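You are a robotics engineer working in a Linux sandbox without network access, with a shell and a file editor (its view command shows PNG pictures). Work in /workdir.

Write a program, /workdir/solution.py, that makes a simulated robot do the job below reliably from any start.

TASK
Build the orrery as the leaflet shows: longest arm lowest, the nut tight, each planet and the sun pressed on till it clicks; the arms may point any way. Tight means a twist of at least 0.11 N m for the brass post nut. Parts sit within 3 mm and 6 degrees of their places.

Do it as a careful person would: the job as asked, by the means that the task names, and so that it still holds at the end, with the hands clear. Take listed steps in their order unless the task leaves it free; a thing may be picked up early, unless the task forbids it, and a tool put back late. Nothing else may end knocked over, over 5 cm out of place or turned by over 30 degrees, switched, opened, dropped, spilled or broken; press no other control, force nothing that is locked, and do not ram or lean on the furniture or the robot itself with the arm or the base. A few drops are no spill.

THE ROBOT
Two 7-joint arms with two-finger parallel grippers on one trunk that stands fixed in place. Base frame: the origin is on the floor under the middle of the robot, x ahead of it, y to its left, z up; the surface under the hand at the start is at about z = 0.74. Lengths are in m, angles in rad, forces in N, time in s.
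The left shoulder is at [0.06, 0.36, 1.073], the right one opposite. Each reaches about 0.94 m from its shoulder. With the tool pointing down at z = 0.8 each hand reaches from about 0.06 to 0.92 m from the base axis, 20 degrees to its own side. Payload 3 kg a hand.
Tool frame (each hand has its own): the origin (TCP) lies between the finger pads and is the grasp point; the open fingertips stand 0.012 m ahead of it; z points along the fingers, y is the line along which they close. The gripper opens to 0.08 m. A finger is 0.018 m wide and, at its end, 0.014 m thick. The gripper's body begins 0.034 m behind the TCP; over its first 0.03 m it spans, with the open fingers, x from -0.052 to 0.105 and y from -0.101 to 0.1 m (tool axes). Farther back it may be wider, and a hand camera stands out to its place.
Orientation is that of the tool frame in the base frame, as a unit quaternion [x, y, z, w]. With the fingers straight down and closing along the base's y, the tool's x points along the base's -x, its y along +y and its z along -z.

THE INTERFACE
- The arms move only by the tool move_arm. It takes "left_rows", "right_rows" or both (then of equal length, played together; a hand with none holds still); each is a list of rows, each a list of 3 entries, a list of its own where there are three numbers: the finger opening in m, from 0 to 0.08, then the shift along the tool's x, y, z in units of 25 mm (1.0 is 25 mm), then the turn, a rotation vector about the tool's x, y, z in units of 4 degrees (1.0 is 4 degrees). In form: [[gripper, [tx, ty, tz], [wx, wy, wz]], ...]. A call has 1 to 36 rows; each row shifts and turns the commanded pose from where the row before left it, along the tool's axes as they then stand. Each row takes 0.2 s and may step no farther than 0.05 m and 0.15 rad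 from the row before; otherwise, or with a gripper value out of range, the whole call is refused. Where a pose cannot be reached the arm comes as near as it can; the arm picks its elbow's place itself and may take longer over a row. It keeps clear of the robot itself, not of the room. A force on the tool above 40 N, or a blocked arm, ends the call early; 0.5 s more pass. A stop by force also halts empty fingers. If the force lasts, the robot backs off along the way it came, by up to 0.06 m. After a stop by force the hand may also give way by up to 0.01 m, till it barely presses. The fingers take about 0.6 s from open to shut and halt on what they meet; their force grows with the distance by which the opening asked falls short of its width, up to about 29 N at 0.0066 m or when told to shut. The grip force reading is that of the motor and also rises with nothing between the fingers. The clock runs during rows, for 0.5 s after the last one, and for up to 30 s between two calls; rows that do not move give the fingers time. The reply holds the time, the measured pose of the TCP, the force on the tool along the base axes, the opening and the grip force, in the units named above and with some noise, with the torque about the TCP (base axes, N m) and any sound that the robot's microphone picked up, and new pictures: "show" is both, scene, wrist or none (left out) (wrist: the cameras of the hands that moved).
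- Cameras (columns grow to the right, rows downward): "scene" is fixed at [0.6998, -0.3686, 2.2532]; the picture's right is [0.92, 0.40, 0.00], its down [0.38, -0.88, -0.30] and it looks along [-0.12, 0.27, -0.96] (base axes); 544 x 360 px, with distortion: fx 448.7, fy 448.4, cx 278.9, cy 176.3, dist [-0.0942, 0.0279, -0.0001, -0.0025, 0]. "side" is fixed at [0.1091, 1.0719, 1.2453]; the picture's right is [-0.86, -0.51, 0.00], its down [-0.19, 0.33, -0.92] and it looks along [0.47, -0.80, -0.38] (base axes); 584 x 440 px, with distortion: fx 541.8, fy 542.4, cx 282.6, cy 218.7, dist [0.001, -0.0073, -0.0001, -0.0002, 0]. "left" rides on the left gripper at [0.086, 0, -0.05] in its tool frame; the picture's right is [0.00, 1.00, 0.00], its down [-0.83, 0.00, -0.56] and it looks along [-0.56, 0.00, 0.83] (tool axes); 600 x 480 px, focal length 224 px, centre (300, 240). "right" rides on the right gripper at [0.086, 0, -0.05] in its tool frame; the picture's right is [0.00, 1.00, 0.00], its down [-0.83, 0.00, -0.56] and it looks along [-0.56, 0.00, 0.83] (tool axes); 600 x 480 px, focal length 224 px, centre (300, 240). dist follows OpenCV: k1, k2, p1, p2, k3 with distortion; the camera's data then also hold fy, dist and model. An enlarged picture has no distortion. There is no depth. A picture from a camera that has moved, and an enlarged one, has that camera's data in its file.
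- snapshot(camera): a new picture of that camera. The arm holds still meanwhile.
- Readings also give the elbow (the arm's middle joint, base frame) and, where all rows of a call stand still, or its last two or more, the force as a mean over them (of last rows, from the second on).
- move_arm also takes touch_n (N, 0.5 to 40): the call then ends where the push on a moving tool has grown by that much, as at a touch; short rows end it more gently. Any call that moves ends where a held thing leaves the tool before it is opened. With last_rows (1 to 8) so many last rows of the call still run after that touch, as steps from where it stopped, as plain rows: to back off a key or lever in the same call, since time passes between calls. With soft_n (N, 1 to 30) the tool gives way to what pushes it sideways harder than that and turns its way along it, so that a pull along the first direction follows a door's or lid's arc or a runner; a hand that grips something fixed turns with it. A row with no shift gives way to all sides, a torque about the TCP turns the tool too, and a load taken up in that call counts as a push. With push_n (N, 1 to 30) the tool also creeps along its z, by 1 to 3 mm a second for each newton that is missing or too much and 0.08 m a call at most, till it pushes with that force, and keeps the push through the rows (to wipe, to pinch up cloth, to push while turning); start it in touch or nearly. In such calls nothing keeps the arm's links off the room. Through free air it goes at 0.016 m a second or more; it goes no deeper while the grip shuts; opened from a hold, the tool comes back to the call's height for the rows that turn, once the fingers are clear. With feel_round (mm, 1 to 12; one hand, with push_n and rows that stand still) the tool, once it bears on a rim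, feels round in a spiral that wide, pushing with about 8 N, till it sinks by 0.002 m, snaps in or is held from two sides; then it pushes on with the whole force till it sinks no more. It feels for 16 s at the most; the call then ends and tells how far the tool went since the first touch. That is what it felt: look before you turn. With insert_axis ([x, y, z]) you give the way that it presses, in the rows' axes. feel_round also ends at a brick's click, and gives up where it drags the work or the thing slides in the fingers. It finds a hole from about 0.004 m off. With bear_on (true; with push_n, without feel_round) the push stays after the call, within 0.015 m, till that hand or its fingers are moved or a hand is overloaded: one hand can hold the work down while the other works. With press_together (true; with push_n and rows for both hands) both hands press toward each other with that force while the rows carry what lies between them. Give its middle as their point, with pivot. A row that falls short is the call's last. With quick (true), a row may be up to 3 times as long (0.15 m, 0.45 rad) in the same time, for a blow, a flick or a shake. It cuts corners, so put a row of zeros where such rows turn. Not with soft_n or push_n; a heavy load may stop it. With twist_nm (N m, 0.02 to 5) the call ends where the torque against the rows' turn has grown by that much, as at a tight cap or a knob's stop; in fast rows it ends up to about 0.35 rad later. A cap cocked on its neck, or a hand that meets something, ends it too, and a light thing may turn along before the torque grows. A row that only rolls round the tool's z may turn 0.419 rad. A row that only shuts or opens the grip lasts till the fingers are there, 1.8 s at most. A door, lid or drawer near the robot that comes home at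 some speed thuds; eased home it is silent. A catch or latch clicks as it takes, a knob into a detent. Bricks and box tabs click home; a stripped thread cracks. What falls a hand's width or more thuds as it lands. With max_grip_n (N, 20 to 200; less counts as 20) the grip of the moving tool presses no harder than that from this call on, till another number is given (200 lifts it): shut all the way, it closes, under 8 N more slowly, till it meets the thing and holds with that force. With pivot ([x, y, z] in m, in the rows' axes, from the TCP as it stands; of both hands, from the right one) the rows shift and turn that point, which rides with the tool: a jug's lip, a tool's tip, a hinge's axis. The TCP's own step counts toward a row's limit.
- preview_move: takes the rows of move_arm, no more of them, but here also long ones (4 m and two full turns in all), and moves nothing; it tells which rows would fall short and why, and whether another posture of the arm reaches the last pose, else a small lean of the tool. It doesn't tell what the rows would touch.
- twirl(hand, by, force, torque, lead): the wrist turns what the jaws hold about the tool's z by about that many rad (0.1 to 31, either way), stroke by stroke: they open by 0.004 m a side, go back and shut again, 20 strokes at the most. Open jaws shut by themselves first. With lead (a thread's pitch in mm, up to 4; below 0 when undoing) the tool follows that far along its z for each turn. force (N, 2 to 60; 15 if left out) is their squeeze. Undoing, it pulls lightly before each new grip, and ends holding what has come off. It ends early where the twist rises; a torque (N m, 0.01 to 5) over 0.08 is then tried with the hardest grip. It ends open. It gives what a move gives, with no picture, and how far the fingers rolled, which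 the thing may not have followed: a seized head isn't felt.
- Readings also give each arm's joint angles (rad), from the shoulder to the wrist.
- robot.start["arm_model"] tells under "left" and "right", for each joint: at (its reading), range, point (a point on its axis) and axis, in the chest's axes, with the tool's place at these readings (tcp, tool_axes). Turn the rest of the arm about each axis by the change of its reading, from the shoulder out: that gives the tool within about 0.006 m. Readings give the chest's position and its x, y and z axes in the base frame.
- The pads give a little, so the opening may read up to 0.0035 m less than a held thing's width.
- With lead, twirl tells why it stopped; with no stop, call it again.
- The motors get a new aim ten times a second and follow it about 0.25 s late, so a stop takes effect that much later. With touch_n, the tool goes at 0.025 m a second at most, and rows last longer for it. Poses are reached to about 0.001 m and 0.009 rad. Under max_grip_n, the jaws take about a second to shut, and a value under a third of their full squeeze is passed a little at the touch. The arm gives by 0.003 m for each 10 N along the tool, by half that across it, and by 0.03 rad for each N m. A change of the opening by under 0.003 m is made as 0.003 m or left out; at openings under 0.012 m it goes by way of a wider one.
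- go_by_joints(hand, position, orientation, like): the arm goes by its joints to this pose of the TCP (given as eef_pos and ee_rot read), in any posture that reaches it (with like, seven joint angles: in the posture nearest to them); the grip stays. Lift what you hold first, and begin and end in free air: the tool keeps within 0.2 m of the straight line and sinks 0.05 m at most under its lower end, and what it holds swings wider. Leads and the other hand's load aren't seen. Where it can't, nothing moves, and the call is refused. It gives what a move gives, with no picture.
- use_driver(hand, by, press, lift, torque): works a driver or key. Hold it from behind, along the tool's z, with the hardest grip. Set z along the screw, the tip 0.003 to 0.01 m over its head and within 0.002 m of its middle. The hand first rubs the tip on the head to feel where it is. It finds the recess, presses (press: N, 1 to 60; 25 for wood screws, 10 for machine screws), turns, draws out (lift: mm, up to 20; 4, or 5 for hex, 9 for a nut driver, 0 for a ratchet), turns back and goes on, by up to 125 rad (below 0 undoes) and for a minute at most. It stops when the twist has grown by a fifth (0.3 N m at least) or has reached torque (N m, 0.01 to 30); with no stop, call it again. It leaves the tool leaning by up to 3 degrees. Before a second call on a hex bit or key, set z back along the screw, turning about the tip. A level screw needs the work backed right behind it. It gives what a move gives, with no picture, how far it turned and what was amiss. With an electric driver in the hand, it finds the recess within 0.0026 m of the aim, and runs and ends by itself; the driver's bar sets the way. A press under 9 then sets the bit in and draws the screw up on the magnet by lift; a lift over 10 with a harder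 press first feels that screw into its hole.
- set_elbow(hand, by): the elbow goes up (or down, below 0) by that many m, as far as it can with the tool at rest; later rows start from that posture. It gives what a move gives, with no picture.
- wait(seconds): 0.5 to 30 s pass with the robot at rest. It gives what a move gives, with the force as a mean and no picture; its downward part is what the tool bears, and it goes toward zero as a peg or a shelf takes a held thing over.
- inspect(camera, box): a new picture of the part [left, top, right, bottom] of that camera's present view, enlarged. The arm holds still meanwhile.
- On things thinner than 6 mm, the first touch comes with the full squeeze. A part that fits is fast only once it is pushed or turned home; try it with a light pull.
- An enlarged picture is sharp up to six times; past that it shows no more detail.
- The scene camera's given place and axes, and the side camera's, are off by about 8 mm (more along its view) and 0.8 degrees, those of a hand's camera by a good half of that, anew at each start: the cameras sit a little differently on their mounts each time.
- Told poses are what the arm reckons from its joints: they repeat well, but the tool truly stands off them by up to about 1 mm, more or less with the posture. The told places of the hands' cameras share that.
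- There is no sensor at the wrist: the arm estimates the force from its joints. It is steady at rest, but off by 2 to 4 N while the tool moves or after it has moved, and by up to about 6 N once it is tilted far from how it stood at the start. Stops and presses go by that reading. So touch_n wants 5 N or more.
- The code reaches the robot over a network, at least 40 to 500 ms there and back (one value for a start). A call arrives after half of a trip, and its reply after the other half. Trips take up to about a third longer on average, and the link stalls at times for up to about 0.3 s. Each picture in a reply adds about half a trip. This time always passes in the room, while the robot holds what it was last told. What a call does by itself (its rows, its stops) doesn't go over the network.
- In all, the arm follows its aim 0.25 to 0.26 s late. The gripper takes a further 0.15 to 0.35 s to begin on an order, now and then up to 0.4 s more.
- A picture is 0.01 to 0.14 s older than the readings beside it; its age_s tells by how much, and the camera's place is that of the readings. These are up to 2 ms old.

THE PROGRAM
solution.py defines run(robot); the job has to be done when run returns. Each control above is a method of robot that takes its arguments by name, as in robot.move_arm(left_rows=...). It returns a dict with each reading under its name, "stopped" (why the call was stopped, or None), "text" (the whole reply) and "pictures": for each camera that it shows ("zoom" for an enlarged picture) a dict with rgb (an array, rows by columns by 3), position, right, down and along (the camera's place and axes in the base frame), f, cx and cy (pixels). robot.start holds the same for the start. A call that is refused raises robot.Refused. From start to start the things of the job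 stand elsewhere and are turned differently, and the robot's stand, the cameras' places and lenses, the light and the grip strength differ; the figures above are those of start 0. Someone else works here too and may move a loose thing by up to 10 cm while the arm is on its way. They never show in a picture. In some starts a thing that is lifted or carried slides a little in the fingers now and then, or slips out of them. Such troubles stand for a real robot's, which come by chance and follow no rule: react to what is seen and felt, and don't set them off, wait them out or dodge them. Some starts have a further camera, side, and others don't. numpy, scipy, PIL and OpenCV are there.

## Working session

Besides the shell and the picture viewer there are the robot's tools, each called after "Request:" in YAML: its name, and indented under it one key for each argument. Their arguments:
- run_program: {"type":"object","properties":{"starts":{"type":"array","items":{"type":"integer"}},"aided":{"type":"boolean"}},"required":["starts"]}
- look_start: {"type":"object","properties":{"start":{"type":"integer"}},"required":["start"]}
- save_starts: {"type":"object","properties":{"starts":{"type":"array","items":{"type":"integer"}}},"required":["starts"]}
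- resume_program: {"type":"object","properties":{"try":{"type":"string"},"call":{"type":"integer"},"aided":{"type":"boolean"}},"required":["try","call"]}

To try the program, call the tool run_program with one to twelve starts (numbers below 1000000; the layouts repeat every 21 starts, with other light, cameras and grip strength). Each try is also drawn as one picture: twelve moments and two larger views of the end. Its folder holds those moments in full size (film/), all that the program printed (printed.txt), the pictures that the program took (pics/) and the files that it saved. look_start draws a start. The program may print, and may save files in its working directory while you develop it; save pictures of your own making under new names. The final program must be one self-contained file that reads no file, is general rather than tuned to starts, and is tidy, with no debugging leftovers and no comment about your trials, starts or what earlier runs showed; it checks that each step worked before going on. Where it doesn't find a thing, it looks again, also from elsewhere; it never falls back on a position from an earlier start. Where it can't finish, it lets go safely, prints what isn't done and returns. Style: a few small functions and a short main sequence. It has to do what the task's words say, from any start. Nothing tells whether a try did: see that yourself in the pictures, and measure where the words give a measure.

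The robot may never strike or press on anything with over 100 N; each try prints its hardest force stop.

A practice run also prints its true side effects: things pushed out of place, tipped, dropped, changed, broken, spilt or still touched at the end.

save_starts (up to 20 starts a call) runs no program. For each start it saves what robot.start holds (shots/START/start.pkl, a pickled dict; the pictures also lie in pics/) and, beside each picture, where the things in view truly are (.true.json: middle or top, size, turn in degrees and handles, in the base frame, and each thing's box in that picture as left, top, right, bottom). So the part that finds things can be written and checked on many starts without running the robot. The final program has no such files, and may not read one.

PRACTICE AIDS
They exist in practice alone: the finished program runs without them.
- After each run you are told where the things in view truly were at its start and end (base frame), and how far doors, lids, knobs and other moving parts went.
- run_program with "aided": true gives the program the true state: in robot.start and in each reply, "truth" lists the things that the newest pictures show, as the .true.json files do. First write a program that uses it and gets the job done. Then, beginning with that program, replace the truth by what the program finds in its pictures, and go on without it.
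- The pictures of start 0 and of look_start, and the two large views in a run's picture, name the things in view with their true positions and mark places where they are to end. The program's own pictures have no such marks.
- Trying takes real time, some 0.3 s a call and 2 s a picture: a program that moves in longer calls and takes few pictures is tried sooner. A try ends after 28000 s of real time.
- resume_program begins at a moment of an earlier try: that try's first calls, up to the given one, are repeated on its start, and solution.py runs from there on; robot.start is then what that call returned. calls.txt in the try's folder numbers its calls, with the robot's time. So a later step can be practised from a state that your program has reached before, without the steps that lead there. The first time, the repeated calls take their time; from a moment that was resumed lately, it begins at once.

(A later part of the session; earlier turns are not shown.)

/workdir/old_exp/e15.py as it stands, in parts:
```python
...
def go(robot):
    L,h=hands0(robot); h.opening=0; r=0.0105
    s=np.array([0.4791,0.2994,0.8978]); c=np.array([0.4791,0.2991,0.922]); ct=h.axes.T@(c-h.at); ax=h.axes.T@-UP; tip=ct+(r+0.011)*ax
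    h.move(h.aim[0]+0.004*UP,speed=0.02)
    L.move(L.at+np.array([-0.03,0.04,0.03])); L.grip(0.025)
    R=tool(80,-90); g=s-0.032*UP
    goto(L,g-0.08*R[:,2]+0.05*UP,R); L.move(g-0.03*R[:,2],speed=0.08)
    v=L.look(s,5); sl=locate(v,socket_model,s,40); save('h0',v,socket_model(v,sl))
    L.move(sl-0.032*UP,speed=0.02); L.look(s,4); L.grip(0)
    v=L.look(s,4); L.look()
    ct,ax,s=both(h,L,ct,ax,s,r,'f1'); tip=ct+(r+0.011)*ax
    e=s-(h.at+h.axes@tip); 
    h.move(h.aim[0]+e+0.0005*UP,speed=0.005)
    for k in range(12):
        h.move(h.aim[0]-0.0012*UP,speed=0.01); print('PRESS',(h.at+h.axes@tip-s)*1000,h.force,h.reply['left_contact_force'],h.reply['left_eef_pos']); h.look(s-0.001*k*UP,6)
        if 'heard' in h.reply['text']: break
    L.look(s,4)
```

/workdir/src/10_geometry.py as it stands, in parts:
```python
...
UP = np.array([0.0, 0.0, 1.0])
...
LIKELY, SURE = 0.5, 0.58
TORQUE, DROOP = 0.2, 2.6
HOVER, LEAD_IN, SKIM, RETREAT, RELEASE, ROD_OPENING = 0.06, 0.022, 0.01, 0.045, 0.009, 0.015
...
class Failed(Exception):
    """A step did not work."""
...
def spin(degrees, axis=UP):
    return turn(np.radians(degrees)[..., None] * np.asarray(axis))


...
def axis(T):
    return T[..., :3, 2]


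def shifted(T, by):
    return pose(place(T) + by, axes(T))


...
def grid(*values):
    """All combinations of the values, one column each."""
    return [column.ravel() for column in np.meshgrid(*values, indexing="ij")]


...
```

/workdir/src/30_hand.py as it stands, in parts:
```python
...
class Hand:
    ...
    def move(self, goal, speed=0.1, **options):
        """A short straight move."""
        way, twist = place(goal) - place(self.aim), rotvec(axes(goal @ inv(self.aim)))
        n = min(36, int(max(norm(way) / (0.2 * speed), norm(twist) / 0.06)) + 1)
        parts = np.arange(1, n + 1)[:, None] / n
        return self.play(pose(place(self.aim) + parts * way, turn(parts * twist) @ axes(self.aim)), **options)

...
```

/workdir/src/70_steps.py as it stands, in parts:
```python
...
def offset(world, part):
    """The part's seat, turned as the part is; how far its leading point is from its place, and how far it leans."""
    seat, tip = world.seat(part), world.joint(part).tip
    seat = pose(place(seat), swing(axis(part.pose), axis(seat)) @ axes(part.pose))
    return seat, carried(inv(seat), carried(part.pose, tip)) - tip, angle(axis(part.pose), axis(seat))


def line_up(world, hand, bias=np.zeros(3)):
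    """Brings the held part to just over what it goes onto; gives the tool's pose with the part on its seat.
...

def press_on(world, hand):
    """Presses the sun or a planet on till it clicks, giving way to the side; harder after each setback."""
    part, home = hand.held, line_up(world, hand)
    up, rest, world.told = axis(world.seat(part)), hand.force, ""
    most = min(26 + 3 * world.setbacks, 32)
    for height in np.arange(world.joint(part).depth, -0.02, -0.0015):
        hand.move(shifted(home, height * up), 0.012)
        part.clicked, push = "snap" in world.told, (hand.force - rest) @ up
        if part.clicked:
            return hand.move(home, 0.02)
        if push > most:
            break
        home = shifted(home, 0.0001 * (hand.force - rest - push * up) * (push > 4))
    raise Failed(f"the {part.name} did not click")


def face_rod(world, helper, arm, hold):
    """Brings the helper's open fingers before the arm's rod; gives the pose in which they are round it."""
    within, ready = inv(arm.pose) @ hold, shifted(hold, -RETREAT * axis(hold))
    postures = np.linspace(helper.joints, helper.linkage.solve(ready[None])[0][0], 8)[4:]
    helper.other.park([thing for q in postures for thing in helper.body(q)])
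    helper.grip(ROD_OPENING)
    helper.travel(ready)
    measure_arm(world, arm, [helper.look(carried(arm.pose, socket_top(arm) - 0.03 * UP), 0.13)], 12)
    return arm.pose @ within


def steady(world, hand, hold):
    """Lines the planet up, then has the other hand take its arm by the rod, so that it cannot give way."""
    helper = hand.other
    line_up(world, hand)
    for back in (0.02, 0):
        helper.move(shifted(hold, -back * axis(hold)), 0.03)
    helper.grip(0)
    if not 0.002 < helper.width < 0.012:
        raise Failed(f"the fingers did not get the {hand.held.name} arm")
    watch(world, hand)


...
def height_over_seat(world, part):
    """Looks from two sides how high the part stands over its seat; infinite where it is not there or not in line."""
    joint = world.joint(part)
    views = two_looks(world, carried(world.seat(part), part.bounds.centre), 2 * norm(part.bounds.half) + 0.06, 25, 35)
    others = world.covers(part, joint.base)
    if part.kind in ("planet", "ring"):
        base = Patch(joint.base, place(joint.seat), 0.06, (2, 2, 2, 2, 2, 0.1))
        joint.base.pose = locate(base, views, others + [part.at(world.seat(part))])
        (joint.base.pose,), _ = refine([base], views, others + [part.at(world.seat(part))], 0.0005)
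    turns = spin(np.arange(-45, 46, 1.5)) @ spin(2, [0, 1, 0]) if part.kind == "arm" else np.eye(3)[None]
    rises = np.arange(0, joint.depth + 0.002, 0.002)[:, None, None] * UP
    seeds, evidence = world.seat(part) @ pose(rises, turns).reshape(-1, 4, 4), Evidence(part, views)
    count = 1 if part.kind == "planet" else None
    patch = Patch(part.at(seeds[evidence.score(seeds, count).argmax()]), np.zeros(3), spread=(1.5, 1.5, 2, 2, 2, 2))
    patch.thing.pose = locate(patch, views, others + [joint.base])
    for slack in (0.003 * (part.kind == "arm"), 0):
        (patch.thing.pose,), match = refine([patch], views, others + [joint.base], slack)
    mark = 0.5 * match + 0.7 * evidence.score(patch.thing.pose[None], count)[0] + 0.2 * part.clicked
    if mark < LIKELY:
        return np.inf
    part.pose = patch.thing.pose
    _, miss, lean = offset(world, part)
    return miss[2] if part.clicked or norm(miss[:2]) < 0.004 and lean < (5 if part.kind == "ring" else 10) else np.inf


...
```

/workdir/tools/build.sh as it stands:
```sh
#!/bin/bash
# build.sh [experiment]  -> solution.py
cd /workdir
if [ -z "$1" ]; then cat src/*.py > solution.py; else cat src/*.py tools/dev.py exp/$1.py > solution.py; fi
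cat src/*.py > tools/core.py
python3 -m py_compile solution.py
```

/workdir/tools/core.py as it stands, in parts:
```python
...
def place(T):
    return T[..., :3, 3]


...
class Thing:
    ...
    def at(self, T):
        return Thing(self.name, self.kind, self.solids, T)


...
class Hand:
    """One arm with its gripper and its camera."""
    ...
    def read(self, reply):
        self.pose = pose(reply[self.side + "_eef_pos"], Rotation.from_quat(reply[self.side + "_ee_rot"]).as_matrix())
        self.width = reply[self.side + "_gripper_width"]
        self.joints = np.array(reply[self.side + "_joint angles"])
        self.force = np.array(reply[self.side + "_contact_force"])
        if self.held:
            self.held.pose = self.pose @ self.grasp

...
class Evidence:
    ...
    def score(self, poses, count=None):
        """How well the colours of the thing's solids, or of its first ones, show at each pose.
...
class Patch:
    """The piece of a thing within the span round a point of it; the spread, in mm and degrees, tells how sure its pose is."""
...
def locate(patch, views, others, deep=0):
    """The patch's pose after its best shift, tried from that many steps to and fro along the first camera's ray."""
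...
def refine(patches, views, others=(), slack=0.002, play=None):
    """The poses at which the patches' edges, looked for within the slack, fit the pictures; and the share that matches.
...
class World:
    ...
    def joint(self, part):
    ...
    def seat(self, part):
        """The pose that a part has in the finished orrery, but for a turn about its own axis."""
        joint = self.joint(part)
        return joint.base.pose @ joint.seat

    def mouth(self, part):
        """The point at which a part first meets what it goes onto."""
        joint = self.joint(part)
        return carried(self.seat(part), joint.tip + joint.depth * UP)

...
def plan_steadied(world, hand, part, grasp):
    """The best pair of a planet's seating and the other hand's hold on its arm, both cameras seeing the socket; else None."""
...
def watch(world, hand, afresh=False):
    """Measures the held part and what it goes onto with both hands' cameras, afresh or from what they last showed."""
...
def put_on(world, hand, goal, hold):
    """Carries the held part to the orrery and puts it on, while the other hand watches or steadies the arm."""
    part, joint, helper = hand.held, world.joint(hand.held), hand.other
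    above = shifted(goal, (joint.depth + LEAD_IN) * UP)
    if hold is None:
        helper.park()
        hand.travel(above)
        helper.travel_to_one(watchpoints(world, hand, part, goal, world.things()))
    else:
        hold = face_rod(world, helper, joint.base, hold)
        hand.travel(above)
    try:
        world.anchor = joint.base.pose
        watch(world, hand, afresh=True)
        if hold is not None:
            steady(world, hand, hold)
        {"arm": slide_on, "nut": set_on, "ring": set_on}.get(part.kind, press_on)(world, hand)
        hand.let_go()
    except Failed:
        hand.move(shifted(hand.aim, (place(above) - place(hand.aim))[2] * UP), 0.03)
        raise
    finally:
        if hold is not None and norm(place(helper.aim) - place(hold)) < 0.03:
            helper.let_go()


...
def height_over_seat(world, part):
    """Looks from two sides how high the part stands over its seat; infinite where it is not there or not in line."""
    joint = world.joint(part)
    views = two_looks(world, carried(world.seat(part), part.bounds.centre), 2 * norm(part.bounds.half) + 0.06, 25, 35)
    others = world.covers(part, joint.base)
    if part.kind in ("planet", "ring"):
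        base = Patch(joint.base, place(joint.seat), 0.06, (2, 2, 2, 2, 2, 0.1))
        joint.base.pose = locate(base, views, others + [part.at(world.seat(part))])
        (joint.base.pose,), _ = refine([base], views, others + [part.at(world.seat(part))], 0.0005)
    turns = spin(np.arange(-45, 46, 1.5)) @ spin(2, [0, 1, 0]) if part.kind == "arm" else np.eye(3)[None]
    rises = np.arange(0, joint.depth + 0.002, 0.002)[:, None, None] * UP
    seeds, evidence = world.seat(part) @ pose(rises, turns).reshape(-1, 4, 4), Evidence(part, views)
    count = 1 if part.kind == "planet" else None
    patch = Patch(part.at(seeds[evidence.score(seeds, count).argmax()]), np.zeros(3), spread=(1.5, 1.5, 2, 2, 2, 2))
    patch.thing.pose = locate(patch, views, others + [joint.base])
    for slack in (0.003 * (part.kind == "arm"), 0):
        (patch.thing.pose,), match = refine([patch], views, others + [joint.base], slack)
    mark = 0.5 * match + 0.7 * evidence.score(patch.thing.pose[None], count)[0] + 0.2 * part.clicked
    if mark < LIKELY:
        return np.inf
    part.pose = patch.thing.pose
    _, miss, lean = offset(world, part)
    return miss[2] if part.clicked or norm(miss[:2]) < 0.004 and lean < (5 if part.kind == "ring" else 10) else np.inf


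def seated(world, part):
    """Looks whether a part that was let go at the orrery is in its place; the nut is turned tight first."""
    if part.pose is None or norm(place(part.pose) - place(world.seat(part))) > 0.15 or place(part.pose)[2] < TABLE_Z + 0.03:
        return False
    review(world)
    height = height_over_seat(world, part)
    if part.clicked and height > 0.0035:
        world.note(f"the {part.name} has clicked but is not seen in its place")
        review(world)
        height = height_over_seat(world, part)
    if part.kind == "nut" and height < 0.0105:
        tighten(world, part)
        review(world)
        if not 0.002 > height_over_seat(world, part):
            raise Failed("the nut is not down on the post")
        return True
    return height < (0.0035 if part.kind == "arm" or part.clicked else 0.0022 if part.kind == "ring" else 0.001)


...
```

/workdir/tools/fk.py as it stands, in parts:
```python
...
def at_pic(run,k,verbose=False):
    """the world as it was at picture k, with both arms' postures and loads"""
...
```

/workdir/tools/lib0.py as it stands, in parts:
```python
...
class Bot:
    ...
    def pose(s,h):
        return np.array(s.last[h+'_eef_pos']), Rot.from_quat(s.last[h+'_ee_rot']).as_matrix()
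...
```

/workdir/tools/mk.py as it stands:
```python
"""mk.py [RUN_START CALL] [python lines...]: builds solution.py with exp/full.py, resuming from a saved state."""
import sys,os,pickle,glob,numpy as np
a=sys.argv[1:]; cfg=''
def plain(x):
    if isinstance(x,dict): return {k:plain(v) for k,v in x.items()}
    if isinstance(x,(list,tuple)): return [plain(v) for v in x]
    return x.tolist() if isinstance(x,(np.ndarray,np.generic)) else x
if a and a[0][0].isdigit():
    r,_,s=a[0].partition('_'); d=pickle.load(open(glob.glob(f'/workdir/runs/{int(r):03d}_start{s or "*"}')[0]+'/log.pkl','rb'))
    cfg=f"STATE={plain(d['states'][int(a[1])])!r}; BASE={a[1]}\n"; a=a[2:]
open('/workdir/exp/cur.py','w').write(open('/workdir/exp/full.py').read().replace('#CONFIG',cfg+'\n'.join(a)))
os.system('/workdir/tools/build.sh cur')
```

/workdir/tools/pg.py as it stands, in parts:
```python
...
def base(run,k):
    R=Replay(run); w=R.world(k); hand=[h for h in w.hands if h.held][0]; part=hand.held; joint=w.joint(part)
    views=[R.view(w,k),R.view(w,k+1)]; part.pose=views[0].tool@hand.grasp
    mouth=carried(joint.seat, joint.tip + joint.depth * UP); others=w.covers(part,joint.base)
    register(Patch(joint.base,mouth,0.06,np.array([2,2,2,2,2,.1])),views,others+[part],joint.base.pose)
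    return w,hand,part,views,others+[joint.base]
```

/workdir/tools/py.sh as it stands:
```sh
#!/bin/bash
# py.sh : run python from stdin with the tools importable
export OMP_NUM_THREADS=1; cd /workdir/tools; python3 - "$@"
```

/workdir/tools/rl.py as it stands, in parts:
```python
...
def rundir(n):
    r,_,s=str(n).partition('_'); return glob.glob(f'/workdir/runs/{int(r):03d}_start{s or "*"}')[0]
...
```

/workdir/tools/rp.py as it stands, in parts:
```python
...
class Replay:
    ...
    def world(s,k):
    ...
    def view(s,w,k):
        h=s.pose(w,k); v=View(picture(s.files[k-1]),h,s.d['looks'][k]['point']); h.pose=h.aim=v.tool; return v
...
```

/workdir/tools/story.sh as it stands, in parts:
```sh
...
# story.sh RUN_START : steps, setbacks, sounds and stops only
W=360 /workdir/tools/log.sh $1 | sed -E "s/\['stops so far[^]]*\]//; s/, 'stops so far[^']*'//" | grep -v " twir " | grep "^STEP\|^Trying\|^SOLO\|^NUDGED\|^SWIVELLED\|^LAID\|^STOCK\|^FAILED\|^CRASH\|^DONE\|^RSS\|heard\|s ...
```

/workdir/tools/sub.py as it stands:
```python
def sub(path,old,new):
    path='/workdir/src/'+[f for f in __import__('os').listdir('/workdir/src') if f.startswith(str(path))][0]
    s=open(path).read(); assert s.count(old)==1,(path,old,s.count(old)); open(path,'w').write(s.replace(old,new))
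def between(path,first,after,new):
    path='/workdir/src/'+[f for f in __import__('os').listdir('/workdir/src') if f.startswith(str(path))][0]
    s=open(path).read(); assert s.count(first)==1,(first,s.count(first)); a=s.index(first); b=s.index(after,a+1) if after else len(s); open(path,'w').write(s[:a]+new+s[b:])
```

View /workdir/view/a.png

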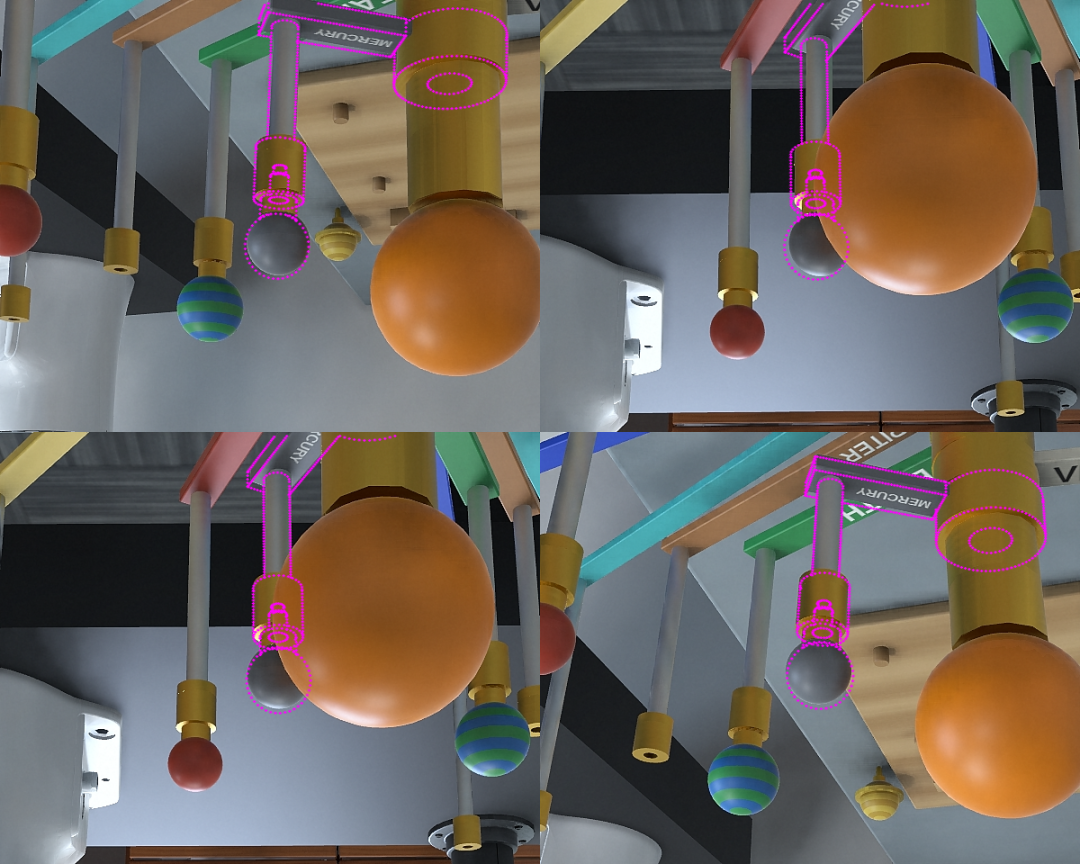

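```bash
cd /workdir && tools/py.sh <<'E'
from sub import *
between(70,'def press_on(world, hand):','def face_rod(','''def press_on(world, hand):
    """Presses the sun or a planet on till it clicks, giving way to the side; harder after each setback.

    A hand that steadies the arm bears up by as much as it gives, so that the socket neither sinks nor tilts."""
    part, helper, home = hand.held, hand.other, line_up(world, hand)
    up, rest, hold, world.told = axis(world.seat(part)), hand.force, helper.aim, ""
    most, steadied = min(26 + 3 * world.setbacks, 32), helper.width > helper.opening + 0.003 and not helper.opening
    for height in np.arange(world.joint(part).depth, -0.02, -0.0012):
        hand.move(shifted(home, height * up), 0.012)
        push = (hand.force - rest) @ up
        if "snap" in world.told or push > most:
            break
        if push > 4:
            home = shifted(home, 0.0001 * (hand.force - rest - push * up))
            if steadied:
                helper.move(shifted(hold, GIVE * push * up), 0.012)
    if steadied:
        helper.move(hold, 0.012)
    hand.move(home, 0.012)
    part.clicked = "snap" in world.told
    if not part.clicked:
        raise Failed(f"the {part.name} did not click")


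''')
sub(10,"TORQUE, DROOP = 0.2, 2.6","TORQUE, DROOP, GIVE = 0.2, 2.6, 0.00015")
sub(70,"helper.width > helper.opening + 0.003 and not helper.opening","helper.opening == 0 and helper.width > 0.002")
sub(70,'''    helper = hand.other
    line_up(world, hand)
    for back in (0.02, 0):
        helper.move(shifted(hold, -back * axis(hold)), 0.03)''','''    helper, mouth = hand.other, world.mouth(hand.held)
    line_up(world, hand)
    for back in (0.02, 0):
        helper.move(shifted(hold, world.mouth(hand.held) - mouth - back * axis(hold)), 0.03)''')
between(70,'''    count = 1 if part.kind == "planet" else None
''','''    _, miss, lean = offset(world, part)
    return miss[2] if part.clicked''','''    count, fits = 1 if part.kind == "planet" else None, []
    scores = evidence.score(seeds, count)
    for k in {scores.argmax(), scores[:len(turns)].argmax()}:
        patch = Patch(part.at(seeds[k]), np.zeros(3), spread=(1.5, 1.5, 2, 2, 2, 2))
        patch.thing.pose = locate(patch, views, others + [joint.base])
        for slack in (0.003 * (part.kind == "arm"), 0):
            (patch.thing.pose,), match = refine([patch], views, others + [joint.base], slack)
        fits.append((0.5 * match + 0.7 * evidence.score(patch.thing.pose[None], count)[0], patch.thing.pose))
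    mark, T = max(fits, key=lambda fit: fit[0])
    if mark + 0.2 * part.clicked < LIKELY:
        return np.inf
    part.pose = T
''')
E
diff -u /tmp/src_066/70_steps.py src/70_steps.py | grep -c '^[+-]'; tools/build.sh; cat tools/rv.py | head -30; cat tools/sub.py
```

```text
55
"""rv.py: socket position by review (several spreads) against the last watch before the press"""
from rp import *
import core,re,inspect
src=inspect.getsource(core.measure_arm)
variants={}
for name,sp in dict(now='(0.3, 0.3, 0.3, 1, 1.5, 2)',mid='(0.3, 0.3, 0.1, 0.3, 0.3, 2)',tight='(0.2, 0.2, 0.05, 0.1, 0.05, 2)').items():
    ns=dict(vars(core)); exec(re.sub(r'spread=\([^)]*\)','spread='+sp,src),ns); variants[name]=ns['measure_arm']
out={k:[] for k in variants}
for run in sys.argv[1:]:
    R=Replay(run); L=open(rundir(run)+'/printed.txt').read().split('\n'); step=None; snapped=False
    for i,l in enumerate(L):
        if l.startswith('STEP'): step=l[5:].split(' at ')[0]; snapped=False
        m=re.match(r'#\d+ pic(\d+)',l)
        if m: last=int(m[1])
        if 'snap' in l and step in PLANETS: snapped=True
        if l.startswith('dial') and snapped:
            snapped=False; w=R.world(last); v=R.view(w,last); arm=w.parts[step+' arm']; w.parts[step].clicked=True
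            before=arm.pose; good=carried(before,socket_top(arm)); find_stand(w,[v]); measure_arm(w,w.parts[ORDER[0]],[v],180)
            row=[]
            for k,f in variants.items():
                arm.pose=before; f(w,arm,[v],180); e=1000*(carried(arm.pose,socket_top(arm))-good); out[k].append(e); row.append(np.round(e,1))
            if max(abs(r[2]) for r in row)>3: print(run,step,*row,flush=True)
for k,e in out.items(): e=np.array(e); print(k,len(e),'mean',e.mean(0).round(1),'sd',e.std(0).round(1),'max',abs(e).max(0).round(1))
def sub(path,old,new):
    path='/workdir/src/'+[f for f in __import__('os').listdir('/workdir/src') if f.startswith(str(path))][0]
    s=open(path).read(); assert s.count(old)==1,(path,old,s.count(old)); open(path,'w').write(s.replace(old,new))
def between(path,first,after,new):
    path='/workdir/src/'+[f for f in __import__('os').listdir('/workdir/src') if f.startswith(str(path))][0]
    s=open(path).read(); assert s.count(first)==1,(first,s.count(first)); a=s.index(first); b=s.index(after,a+1) if after else len(s); open(path,'w').write(s[:a]+new+s[b:])
```

```bash
cd /workdir && tools/py.sh <<'E'
from sub import *
sub(70,"    hand.move(home, 0.012)\n    part.clicked","    hand.move(shifted(home, max(height, 0) * up), 0.012)\n    part.clicked")
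E
tools/build.sh; cat > tools/hs.py <<'E'
"""hs.py RUN..: replays the seat checks"""
from rp import *
import core,re
for run in sys.argv[1:]:
    R=Replay(run); L=open(rundir(run)+'/printed.txt').read().split('\n'); ks=[]; row=[]; snapped=False
    for l in L:
        if l.startswith('STEP'): step=l[5:].split(' at ')[0]; snapped=False
        if 'snap' in l: snapped=True
        m=re.match(r'#\d+ pic(\d+)',l)
        if m: ks.append(int(m[1]))
        if l.startswith('dial'): ks=[]
        if l.startswith('seated'):
            w=R.world(ks[0]); V=[R.view(w,k) for k in ks]; core.two_looks=lambda *a:V; p=w.parts[step]; p.clicked=snapped
            h=core.height_over_seat(w,p); old=float(l.split()[1]); row.append(f'{1000*h:.1f}'+(f'({step} was {1000*old:.1f})' if not abs(h-old)<0.0005 else ''))
    print(run,*row,flush=True)
E
cd tools; (python3 hs.py 66_126 66_128 66_133 66_137 66_139 66_143 > /tmp/a.txt 2>&1 &) ; python3 hs.py 66_144 66_146 66_132 66_145 66_127; sleep 30; cat /tmp/a.txt
```

```text
66_144 0.2 0.0 0.3 -0.3 0.5 0.5 1.7 0.4 7.7 0.4 -0.3 -0.4 0.5 -0.1 0.6 0.7 -0.1 -0.4 0.6 -0.2
66_146 -0.2 0.0 0.1 -0.0 -0.1 0.8 2.0 0.7 7.7 0.2 0.7 0.1 0.6 0.1 -0.1 -0.0 0.6 -0.5 -0.3 -0.2
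66_132 -0.4 -0.2 -0.0 -0.7 -0.1 0.1 1.3 -0.0 7.2 0.1 -0.3 0.0 -0.4 -0.2 -0.1 0.3 0.1 0.1 -2.5 0.3
66_145 0.5 0.8 0.7 0.8 0.8 1.2 2.8 1.7 8.7 1.4 1.4 0.3 -0.2 0.5 0.6 0.8 0.2 0.4 -0.5 -0.3
66_127 0.5 0.4 0.9 0.2 0.4 0.7 1.8 0.9 7.6 0.8 0.3 -0.5 0.1 0.0 -0.2 0.5 -0.2 -0.4 -0.3 -0.3
66_126 -0.5 -0.3 0.4 0.2 1.2 0.1 1.5 0.8 7.5 0.4 0.2 -0.5 0.1 0.3 -0.2(mercury was 5.1) -0.3 0.5 -0.4 -0.6 0.8 -0.5
66_128 0.4 0.0 0.3 -0.1 0.5 0.7 2.2 1.2 7.7 0.1 0.4 -0.4 0.1 -0.4 -0.6 -0.2 0.3 -0.3 -0.0 -0.1
66_133 0.8 -0.5 1.1 0.6 0.3 1.2 2.1 1.5 8.1 0.5 1.3 0.9 0.2 0.6 -0.0 0.0 0.5 -0.8 -0.2 -0.2
66_137 0.3 0.5 0.6 0.4 0.5 0.9 2.2 0.7 7.7 0.2 1.0 0.6 0.5 -0.2 0.1 0.3 0.4 0.6 0.4 -0.0
66_139 0.4 0.2 -0.4 0.3 -0.3 0.8 1.6 0.7 8.8 0.1 0.2 0.6 0.1 0.6 -0.6 0.1 0.3 -0.4 -0.0 -0.1
66_143 -0.2 0.9 0.5 -0.2 -0.1 0.8 2.1 0.3 8.0 0.0 -0.4 -0.1 0.7 -0.4 -0.1 -0.2 0.4 -0.2 0.6 -0.2
```

```bash
cd /workdir && python3 - <<'E'
import glob,collections
d=collections.defaultdict(list)
for f in sorted(glob.glob('runs/0[56][456]_start*/printed.txt')):
    if int(f[5:8])<55: continue
    last={}
    for l in open(f):
        if l.startswith('STEP'): step=l[5:].split(' at ')[0]
        if l.startswith('seated'): last.setdefault(step,[]).append(round(1000*float(l.split()[1]),1))
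    for k,v in last.items():
        if k=='nut': d['nut0']+=v[:-1]; d['nut']+=v[-1:]
        else: d[k]+=v
for k,v in d.items(): v=sorted(v); print(k,len(v),v[:3],v[len(v)//2],v[-6:])
E
```

```text
Traceback (most recent call last):
  File "<stdin>", line 8, in <module>
ValueError: could not convert string to float: 'mark'
```

```bash
cd /workdir && cat > tools/seats.py <<'E'
import glob,collections,sys
d=collections.defaultdict(list)
for f in sorted(f for r in sys.argv[1:] for f in glob.glob(f'/workdir/runs/0{r}_start*/printed.txt')):
    last={}
    for l in open(f):
        if l.startswith('STEP'): step=l[5:].split(' at ')[0]
        if l.startswith('seated'): last.setdefault(step,[]).append(round(1000*float(l.split()[1]),1))
    for k,v in last.items():
        if k=='nut': d['nut0']+=v[:-1]; d['nut']+=v[-1:]
        else: d[k]+=v
for k,v in d.items(): v=sorted(v); print(k,len(v),v[:3],v[len(v)//2],v[-6:])
E
python3 tools/seats.py 56 64 65 66
```

```text
neptune arm 48 [-1.0, -0.8, -0.7] 0.4 [0.8, 0.8, 1.0, 1.2, 1.2, 1.5]
uranus arm 48 [-1.0, -0.8, -0.8] 0.4 [0.9, 1.0, 1.0, 1.0, 1.0, 1.4]
saturn arm 46 [-0.4, -0.4, -0.2] 0.5 [1.0, 1.0, 1.0, 1.1, 1.1, 1.2]
jupiter arm 47 [-0.9, -0.7, -0.7] 0.2 [0.8, 0.8, 1.1, 1.1, 2.1, inf]
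mars arm 45 [-0.5, -0.4, -0.4] 0.4 [0.9, 1.1, 1.1, 1.1, 1.2, 1.2]
earth arm 45 [-0.2, 0.1, 0.1] 0.7 [1.3, 1.3, 1.3, 1.6, 1.9, 2.9]
venus arm 45 [0.9, 1.2, 1.3] 2.0 [2.4, 2.4, 2.7, 2.8, 2.8, 3.0]
mercury arm 45 [-0.1, -0.0, 0.3] 0.8 [1.4, 1.5, 1.5, 1.6, 1.7, 1.8]
nut0 45 [6.7, 6.7, 7.2] 7.9 [8.5, 8.6, 8.7, 8.7, 8.8, 9.0]
nut 45 [-0.5, -0.5, -0.3] 0.4 [0.9, 1.0, 1.2, 1.2, 1.2, 1.4]
sun 45 [-1.1, -0.4, -0.4] 0.5 [1.2, 1.3, 1.4, 1.5, 1.6, 1.8]
mars 45 [-0.5, -0.5, -0.5] -0.0 [0.6, 0.6, 0.6, 0.6, 0.7, 0.9]
earth 44 [-0.5, -0.5, -0.5] 0.1 [0.7, 0.7, 0.8, 0.9, 0.9, inf]
venus 43 [-1.2, -0.5, -0.5] -0.0 [0.7, 0.8, 1.1, 1.5, 1.5, inf]
mercury 42 [-0.6, -0.5, -0.5] -0.1 [0.5, 0.6, 0.6, 0.6, 0.9, 5.1]
neptune 39 [-0.6, -0.5, -0.5] 0.0 [0.7, 0.8, 0.8, 0.8, 0.8, 1.0]
uranus 37 [-0.6, -0.5, -0.5] 0.1 [0.5, 0.6, 0.6, 0.7, 0.7, 0.7]
saturn 36 [-0.8, -0.6, -0.6] -0.3 [0.2, 0.4, 0.6, 0.6, 0.6, 0.8]
jupiter 38 [-2.5, -0.5, -0.5] -0.1 [0.6, 0.6, 0.7, 0.8, 5.6, 10.8]
ring 38 [-0.5, -0.5, -0.4] -0.2 [-0.0, 0.2, 0.3, 1.0, inf, inf]
```

```bash
cd /workdir && tools/py.sh <<'E'
from sub import *
sub(70,'''    turns = spin(np.arange(-45, 46, 1.5)) @ spin(2, [0, 1, 0]) if part.kind == "arm" else np.eye(3)[None]
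    rises = np.arange(0, joint.depth + 0.002, 0.002)[:, None, None] * UP
''','''    yaws, droops = grid(np.arange(-45, 46, 1.5), [DROOP, -DROOP]) if part.kind == "arm" else grid([0], [0])
    turns, rises = spin(yaws) @ spin(droops, [0, 1, 0]), np.arange(0, joint.depth + 0.002, 0.002)[:, None, None] * UP
''')
sub(70,"if not 0.002 > height_over_seat(world, part):","if height_over_seat(world, part) > 0.0025:")
E
tools/build.sh; cd tools; sed -i "s/if l.startswith('seated'):/if l.startswith('seated') and os.environ.get('ONLY','') in step:/; s/^import core,re/import core,re,os/" hs.py;  (ONLY=arm python3 hs.py 66_126 66_128 66_133 66_137 66_139 66_143 > /tmp/a.txt 2>&1 &) ; ONLY=arm python3 hs.py 66_144 66_146 66_132 66_145 66_127; sleep 20; cat /tmp/a.txt
```

```text
66_144 0.2 0.0 0.3 -0.3 0.5 0.5 1.7 0.4
66_146 0.4(neptune arm was -0.2) 0.1 0.1 -0.0 -0.1 0.8 2.0 0.7
66_132 -0.4 -0.2 -0.0 -0.7 -0.1 0.1 1.3 -0.0
66_145 0.5 0.8 0.7 0.8 0.8 1.2 2.8 1.7
66_127 0.5 0.4 0.9 0.2 0.4 0.7 1.8 0.9
66_126 -0.5 -0.3 0.4 0.2 1.2 0.1 1.5 0.8
66_128 0.4 0.0 0.3 -0.1 0.5 0.7 2.3 1.2
66_133 0.8 -0.5 1.1 0.6 0.3 1.2 2.1 1.5
66_137 0.3 0.5 0.6 0.4 0.5 0.9 2.2 0.7
66_139 0.4 0.2 -0.4 0.3 -0.3 0.8 1.6 0.8
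66_143 -0.2 0.9 0.5 -0.2 -0.1 0.8 2.1 0.3
```

```bash
cd /workdir && tools/py.sh <<'E'
from sub import *
sub(70,'''    yaws, droops = grid(np.arange(-45, 46, 1.5), [DROOP, -DROOP]) if part.kind == "arm" else grid([0], [0])
    turns, rises = spin(yaws) @ spin(droops, [0, 1, 0]), np.arange(0, joint.depth + 0.002, 0.002)[:, None, None] * UP
''','''    turns = spin(np.arange(-45, 46, 1.5)) @ spin(2, [0, 1, 0]) if part.kind == "arm" else np.eye(3)[None]
    rises = np.arange(0, joint.depth + 0.002, 0.002)[:, None, None] * UP
''')
E
tools/build.sh; cat tools/fk.py; cat tools/dry.py; diff -u /tmp/src_066/70_steps.py src/70_steps.py
```

```text
"""offline world from a saved state with the Fake robot: w=world('49_1',925)"""
from fake import *
import glob
def world(run,call=None,pic=None,verbose=True):
    r,_,s=run.partition('_'); d=pickle.load(open(glob.glob(f'/workdir/runs/{int(r):03d}_start{s}')[0]+'/log.pkl','rb'))
    st=d['states'][call] if call else d['looks'][pic or max(d['looks'])]['state']
    w=World(Fake(int(s)%21,verbose))
    for n,(T,f) in st['parts'].items(): w.parts[n].pose=None if T is None else np.array(T); w.parts[n].fitted=f
    for p,T in zip(w.props,st['props']): p.pose=None if T is None else np.array(T)
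    w.corner=np.array(st['corner']); w.room=make_room(*w.corner[:2]); w.unseen=[]; w.d=d
    for h in w.hands: put(h,h.home)
    return w
def put(h,T,width=None):
    q=h.linkage.solve(T[None])[0][0]; v=h.robot.verbose; h.robot.verbose=False
    if width is not None: h.robot.state[h.side+'_gripper_width']=width
    h.read(h.robot.go_by_joints(h.side,place(T).tolist(),Rotation.from_matrix(axes(T)).as_quat().tolist(),q.tolist())); h.aim=h.pose; h.robot.verbose=v
def at_pic(run,k,verbose=False):
    """the world as it was at picture k, with both arms' postures and loads"""
    w=world(run,pic=k,verbose=verbose); e=w.d['looks'][k]; h=getattr(w,e['side'])
    for g,(q,width) in ((h,e['own']),(h.other,e['other'])):
        T=g.linkage.forward(q[None])[2][0]; g.robot.state[g.side+'_gripper_width']=width; v=g.robot.verbose; g.robot.verbose=False
        g.read(g.robot.go_by_joints(g.side,place(T).tolist(),Rotation.from_matrix(axes(T)).as_quat().tolist(),q.tolist())); g.aim=g.pose; g.opening=width; g.robot.verbose=v
    for side,name,grasp in e['held']:
        g=getattr(w,side); g.held,g.grasp=w.parts[name],grasp; g.held.pose=g.pose@grasp
    return w
def yp(T): R=axes(T); return f"{np.round(place(T),3)} y{heading(np.cross(R[:, 1], UP)):.0f} p{np.degrees(np.arctan2(-R[2, 0], -R[2, 2])):.0f}"
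"""dry.py RUN... : plans and travels each step of a finished run with the Fake robot (no pictures)"""
from fk import *
import core
def dry(run):
    w0=world(run,pic=None,verbose=False); states=w0.d['states']; out=[]
    for call in sorted(states):
        w=world(run,call,verbose=False); part=next((w.parts[n] for n in ORDER if not w.parts[n].fitted),None)
        if part is None or part.pose is None: continue
        t=time.process_time(); stage='pick'; n0=w.robot.n
        try:
            plans=fit_plans(part,0); ch=choose_pick(w,part,plans+[plan_rest])
            if not ch: out.append(part.name+':NOPICK'); continue
            h,T,op=ch; h.grip(op); h.travel(shifted(T,HOVER*UP)); put(h,T,handle(part)[1]); h.held,h.grasp=part,inv(T)@part.pose; put(h,shifted(T,HOVER*UP))
            if part.kind=='sun': h.grasp=pose(place(h.grasp),spin(180,[1,0,0])@spin(20,[0,1,0]))
            stage='plan'; plan=plans[0](w,h,part,h.grasp)
            if not plan:
                out.append(part.name+':relay'); stage='rest'; lay_down(w,h); continue
            goal,hold=plan; above=shifted(goal,(w.joint(part).depth+LEAD_IN)*UP)
            if hold is None:
                stage='above'; h.other.park(); h.travel(above); stage='watch'; h.other.travel_to_one(watchpoints(w,h,part,goal,w.things()))
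            else:
                stage='park'; ready=shifted(hold,-RETREAT*axis(hold)); h.park([t for q in np.linspace(h.other.joints,h.other.linkage.solve(ready[None])[0][0],8)[4:] for t in h.other.body(q)]); stage='rod'; h.other.grip(ROD_OPENING); h.other.travel(ready); stage='above'; h.travel(above)
            put(h,goal); h.let_go(); stage='review'
            w.unseen=[Thing("unseen","unseen",[drum(-1,0.17,0.33)],w.stand.pose)]
            core.Hand.look=lambda s,p,span: type('V',(),dict(eye=carried(s.pose,CAMERA_AT)))
            look_at(w,carried(w.stand.pose,0.1*UP),0.54,90,0.3); w.unseen=[]; stage='two'
            v=two_looks(w,carried(w.seat(part),part.bounds.centre),2*norm(part.bounds.half)+0.06,25,35)
            out.append(f"{part.name[:3]}{'A'*(part.kind=='arm')} {w.robot.n-n0}c{'' if len(v)==2 else ' ONEVIEW'}")
        except Failed as e: out.append(f'{part.name}:FAIL@{stage} {e}')
    print(run,' | '.join(out),flush=True)
for run in sys.argv[1:]: dry(run)
--- /tmp/src_066/70_steps.py	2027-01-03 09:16:09.669422495 +0000
+++ src/70_steps.py	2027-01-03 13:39:53.728216098 +0000
@@ -242,19 +242,27 @@
 
 
 def press_on(world, hand):
-    """Presses the sun or a planet on till it clicks, giving way to the side; harder after each setback."""
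-    part, home = hand.held, line_up(world, hand)
-    up, rest, world.told = axis(world.seat(part)), hand.force, ""
-    most = min(26 + 3 * world.setbacks, 32)
-    for height in np.arange(world.joint(part).depth, -0.02, -0.0015):
+    """Presses the sun or a planet on till it clicks, giving way to the side; harder after each setback.
+
+    A hand that steadies the arm bears up by as much as it gives, so that the socket neither sinks nor tilts."""
+    part, helper, home = hand.held, hand.other, line_up(world, hand)
+    up, rest, hold, world.told = axis(world.seat(part)), hand.force, helper.aim, ""
+    most, steadied = min(26 + 3 * world.setbacks, 32), helper.opening == 0 and helper.width > 0.002
+    for height in np.arange(world.joint(part).depth, -0.02, -0.0012):
         hand.move(shifted(home, height * up), 0.012)
-        part.clicked, push = "snap" in world.told, (hand.force - rest) @ up
-        if part.clicked:
-            return hand.move(home, 0.02)
-        if push > most:
+        push = (hand.force - rest) @ up
+        if "snap" in world.told or push > most:
             break
-        home = shifted(home, 0.0001 * (hand.force - rest - push * up) * (push > 4))
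-    raise Failed(f"the {part.name} did not click")
+        if push > 4:
+            home = shifted(home, 0.0001 * (hand.force - rest - push * up))
+            if steadied:
+                helper.move(shifted(hold, GIVE * push * up), 0.012)
+    if steadied:
+        helper.move(hold, 0.012)
+    hand.move(shifted(home, max(height, 0) * up), 0.012)
+    part.clicked = "snap" in world.told
+    if not part.clicked:
+        raise Failed(f"the {part.name} did not click")
 
 
 def face_rod(world, helper, arm, hold):
@@ -270,10 +278,10 @@
 
 def steady(world, hand, hold):
     """Lines the planet up, then has the other hand take its arm by the rod, so that it cannot give way."""
-    helper = hand.other
+    helper, mouth = hand.other, world.mouth(hand.held)
     line_up(world, hand)
     for back in (0.02, 0):
-        helper.move(shifted(hold, -back * axis(hold)), 0.03)
+        helper.move(shifted(hold, world.mouth(hand.held) - mouth - back * axis(hold)), 0.03)
     helper.grip(0)
     if not 0.002 < helper.width < 0.012:
         raise Failed(f"the fingers did not get the {hand.held.name} arm")
@@ -348,15 +356,18 @@
     turns = spin(np.arange(-45, 46, 1.5)) @ spin(2, [0, 1, 0]) if part.kind == "arm" else np.eye(3)[None]
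     rises = np.arange(0, joint.depth + 0.002, 0.002)[:, None, None] * UP
     seeds, evidence = world.seat(part) @ pose(rises, turns).reshape(-1, 4, 4), Evidence(part, views)
-    count = 1 if part.kind == "planet" else None
-    patch = Patch(part.at(seeds[evidence.score(seeds, count).argmax()]), np.zeros(3), spread=(1.5, 1.5, 2, 2, 2, 2))
-    patch.thing.pose = locate(patch, views, others + [joint.base])
-    for slack in (0.003 * (part.kind == "arm"), 0):
-        (patch.thing.pose,), match = refine([patch], views, others + [joint.base], slack)
-    mark = 0.5 * match + 0.7 * evidence.score(patch.thing.pose[None], count)[0] + 0.2 * part.clicked
-    if mark < LIKELY:
+    count, fits = 1 if part.kind == "planet" else None, []
+    scores = evidence.score(seeds, count)
+    for k in {scores.argmax(), scores[:len(turns)].argmax()}:
+        patch = Patch(part.at(seeds[k]), np.zeros(3), spread=(1.5, 1.5, 2, 2, 2, 2))
+        patch.thing.pose = locate(patch, views, others + [joint.base])
+        for slack in (0.003 * (part.kind == "arm"), 0):
+            (patch.thing.pose,), match = refine([patch], views, others + [joint.base], slack)
+        fits.append((0.5 * match + 0.7 * evidence.score(patch.thing.pose[None], count)[0], patch.thing.pose))
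+    mark, T = max(fits, key=lambda fit: fit[0])
+    if mark + 0.2 * part.clicked < LIKELY:
         return np.inf
-    part.pose = patch.thing.pose
+    part.pose = T
     _, miss, lean = offset(world, part)
     return miss[2] if part.clicked or norm(miss[:2]) < 0.004 and lean < (5 if part.kind == "ring" else 10) else np.inf
 
@@ -374,7 +385,7 @@
     if part.kind == "nut" and height < 0.0105:
         tighten(world, part)
         review(world)
-        if not 0.002 > height_over_seat(world, part):
+        if height_over_seat(world, part) > 0.0025:
             raise Failed("the nut is not down on the post")
         return True
     return height < (0.0035 if part.kind == "arm" or part.clicked else 0.0022 if part.kind == "ring" else 0.001)
```

```bash
cd /workdir && tools/py.sh <<'E'
from sub import *
sub(70,'''    try:
        world.anchor = joint.base.pose
        watch(world, hand, afresh=True)''','''    waiting, world.anchor = helper.aim, joint.base.pose
    try:
        watch(world, hand, afresh=True)''')
sub(70,"        if hold is not None and norm(place(helper.aim) - place(hold)) < 0.03:\n","        if helper.aim is not waiting:\n")
E
tools/build.sh; tools/py.sh <<'E'
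from fk import *
import core
w=at_pic('66_139',337,verbose=False); h=w.left; print(h.held.name, w.right.opening)
core.watch=lambda *a,**k:None; core.measure_arm=lambda *a,**k:None; core.Hand.look=lambda *a:None
mv=w.robot.move_arm
def move(**k):
    r=mv(**k); r['left_gripper_width']=0.0307
    if w.right.opening==0: r['right_gripper_width']=0.0048
    d=place(w.seat(w.parts['jupiter']))[2]+0.0075-(h.aim@h.grasp)[2,3]; r['left_contact_force']=[0,0,max(d,0)*3000]
    if d>0.007 and SNAP: r['text']='heard: snap'
    print([s[0] for s in k if 'rows' in s][0],round(1000*d,1),round(1000*place(w.right.aim)[2],1),w.right.opening,end='; ')
    return r
w.robot.move_arm=move
for SNAP in (0,1):
    plan=plan_steadied(w,h,h.held,h.grasp)
    try: core.put_on(w,h,*plan); print('ok',w.parts['jupiter'].clicked)
    except Failed as e: print(e)
E
cd tools; python3 dry0.py 66_139 | tail -2; python3 dry.py 66_144
```

```text
jupiter 0.0145
r 113.9 852.9 0.015; l -11.0 851.9 0.015; l -2.2 851.9 0.015; r -2.2 855.7 0.015; r -2.2 858.8 0.015; r -2.2 858.8 0.0; l 0.0 858.8 0.0; l 1.2 858.8 0.0; l 2.4 858.8 0.0; r 2.4 859.9 0.0; l 3.6 859.9 0.0; r 3.6 860.4 0.0; l 4.8 860.4 0.0; r 4.8 860.9 0.0; l 6.0 860.9 0.0; r 6.0 861.5 0.0; l 7.2 861.5 0.0; r 7.2 862.0 0.0; l 8.3 862.0 0.0; r 8.3 862.5 0.0; l 9.6 862.5 0.0; r 9.6 858.8 0.0; l 7.5 858.8 0.0; l -22.0 858.8 0.0; r -22.0 858.8 0.0158; r -22.0 851.9 0.0158; the jupiter did not click
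r 112.8 851.9 0.015; l -11.0 851.9 0.015; l -2.2 851.9 0.015; r -2.2 855.7 0.015; r -2.2 858.8 0.015; r -2.2 858.8 0.0; l 0.0 858.8 0.0; l 1.2 858.8 0.0; l 2.4 858.8 0.0; r 2.4 859.9 0.0; l 3.6 859.9 0.0; r 3.6 860.4 0.0; l 4.8 860.4 0.0; r 4.8 860.9 0.0; l 6.0 860.9 0.0; r 6.0 861.5 0.0; l 7.2 861.5 0.0; r 7.2 858.8 0.0; l 7.2 858.8 0.0; l 7.2 858.8 0.0; l -19.9 858.8 0.0; r -19.9 858.8 0.0158; r -19.9 851.9 0.0158; ok True
66_139 ok 12 51; 66_144 nepA 19c | uraA 24c | satA 20c | jupA 20c | marA 21c | earA 23c | venA 25c | merA 21c | nut:relay | sun 23c | mar 29c | earth:relay | ven 24c | mercury:relay | nep 28c | ura 21c | sat 29c | jup 24c | rin 22c
```

```bash
cd /workdir && python3 tools/mk.py && rm -rf /tmp/src_067 && cp -r src /tmp/src_067 && mkdir -p old_src/066 && cp /tmp/src_066/* old_src/066/
```

```text
(no output)
```

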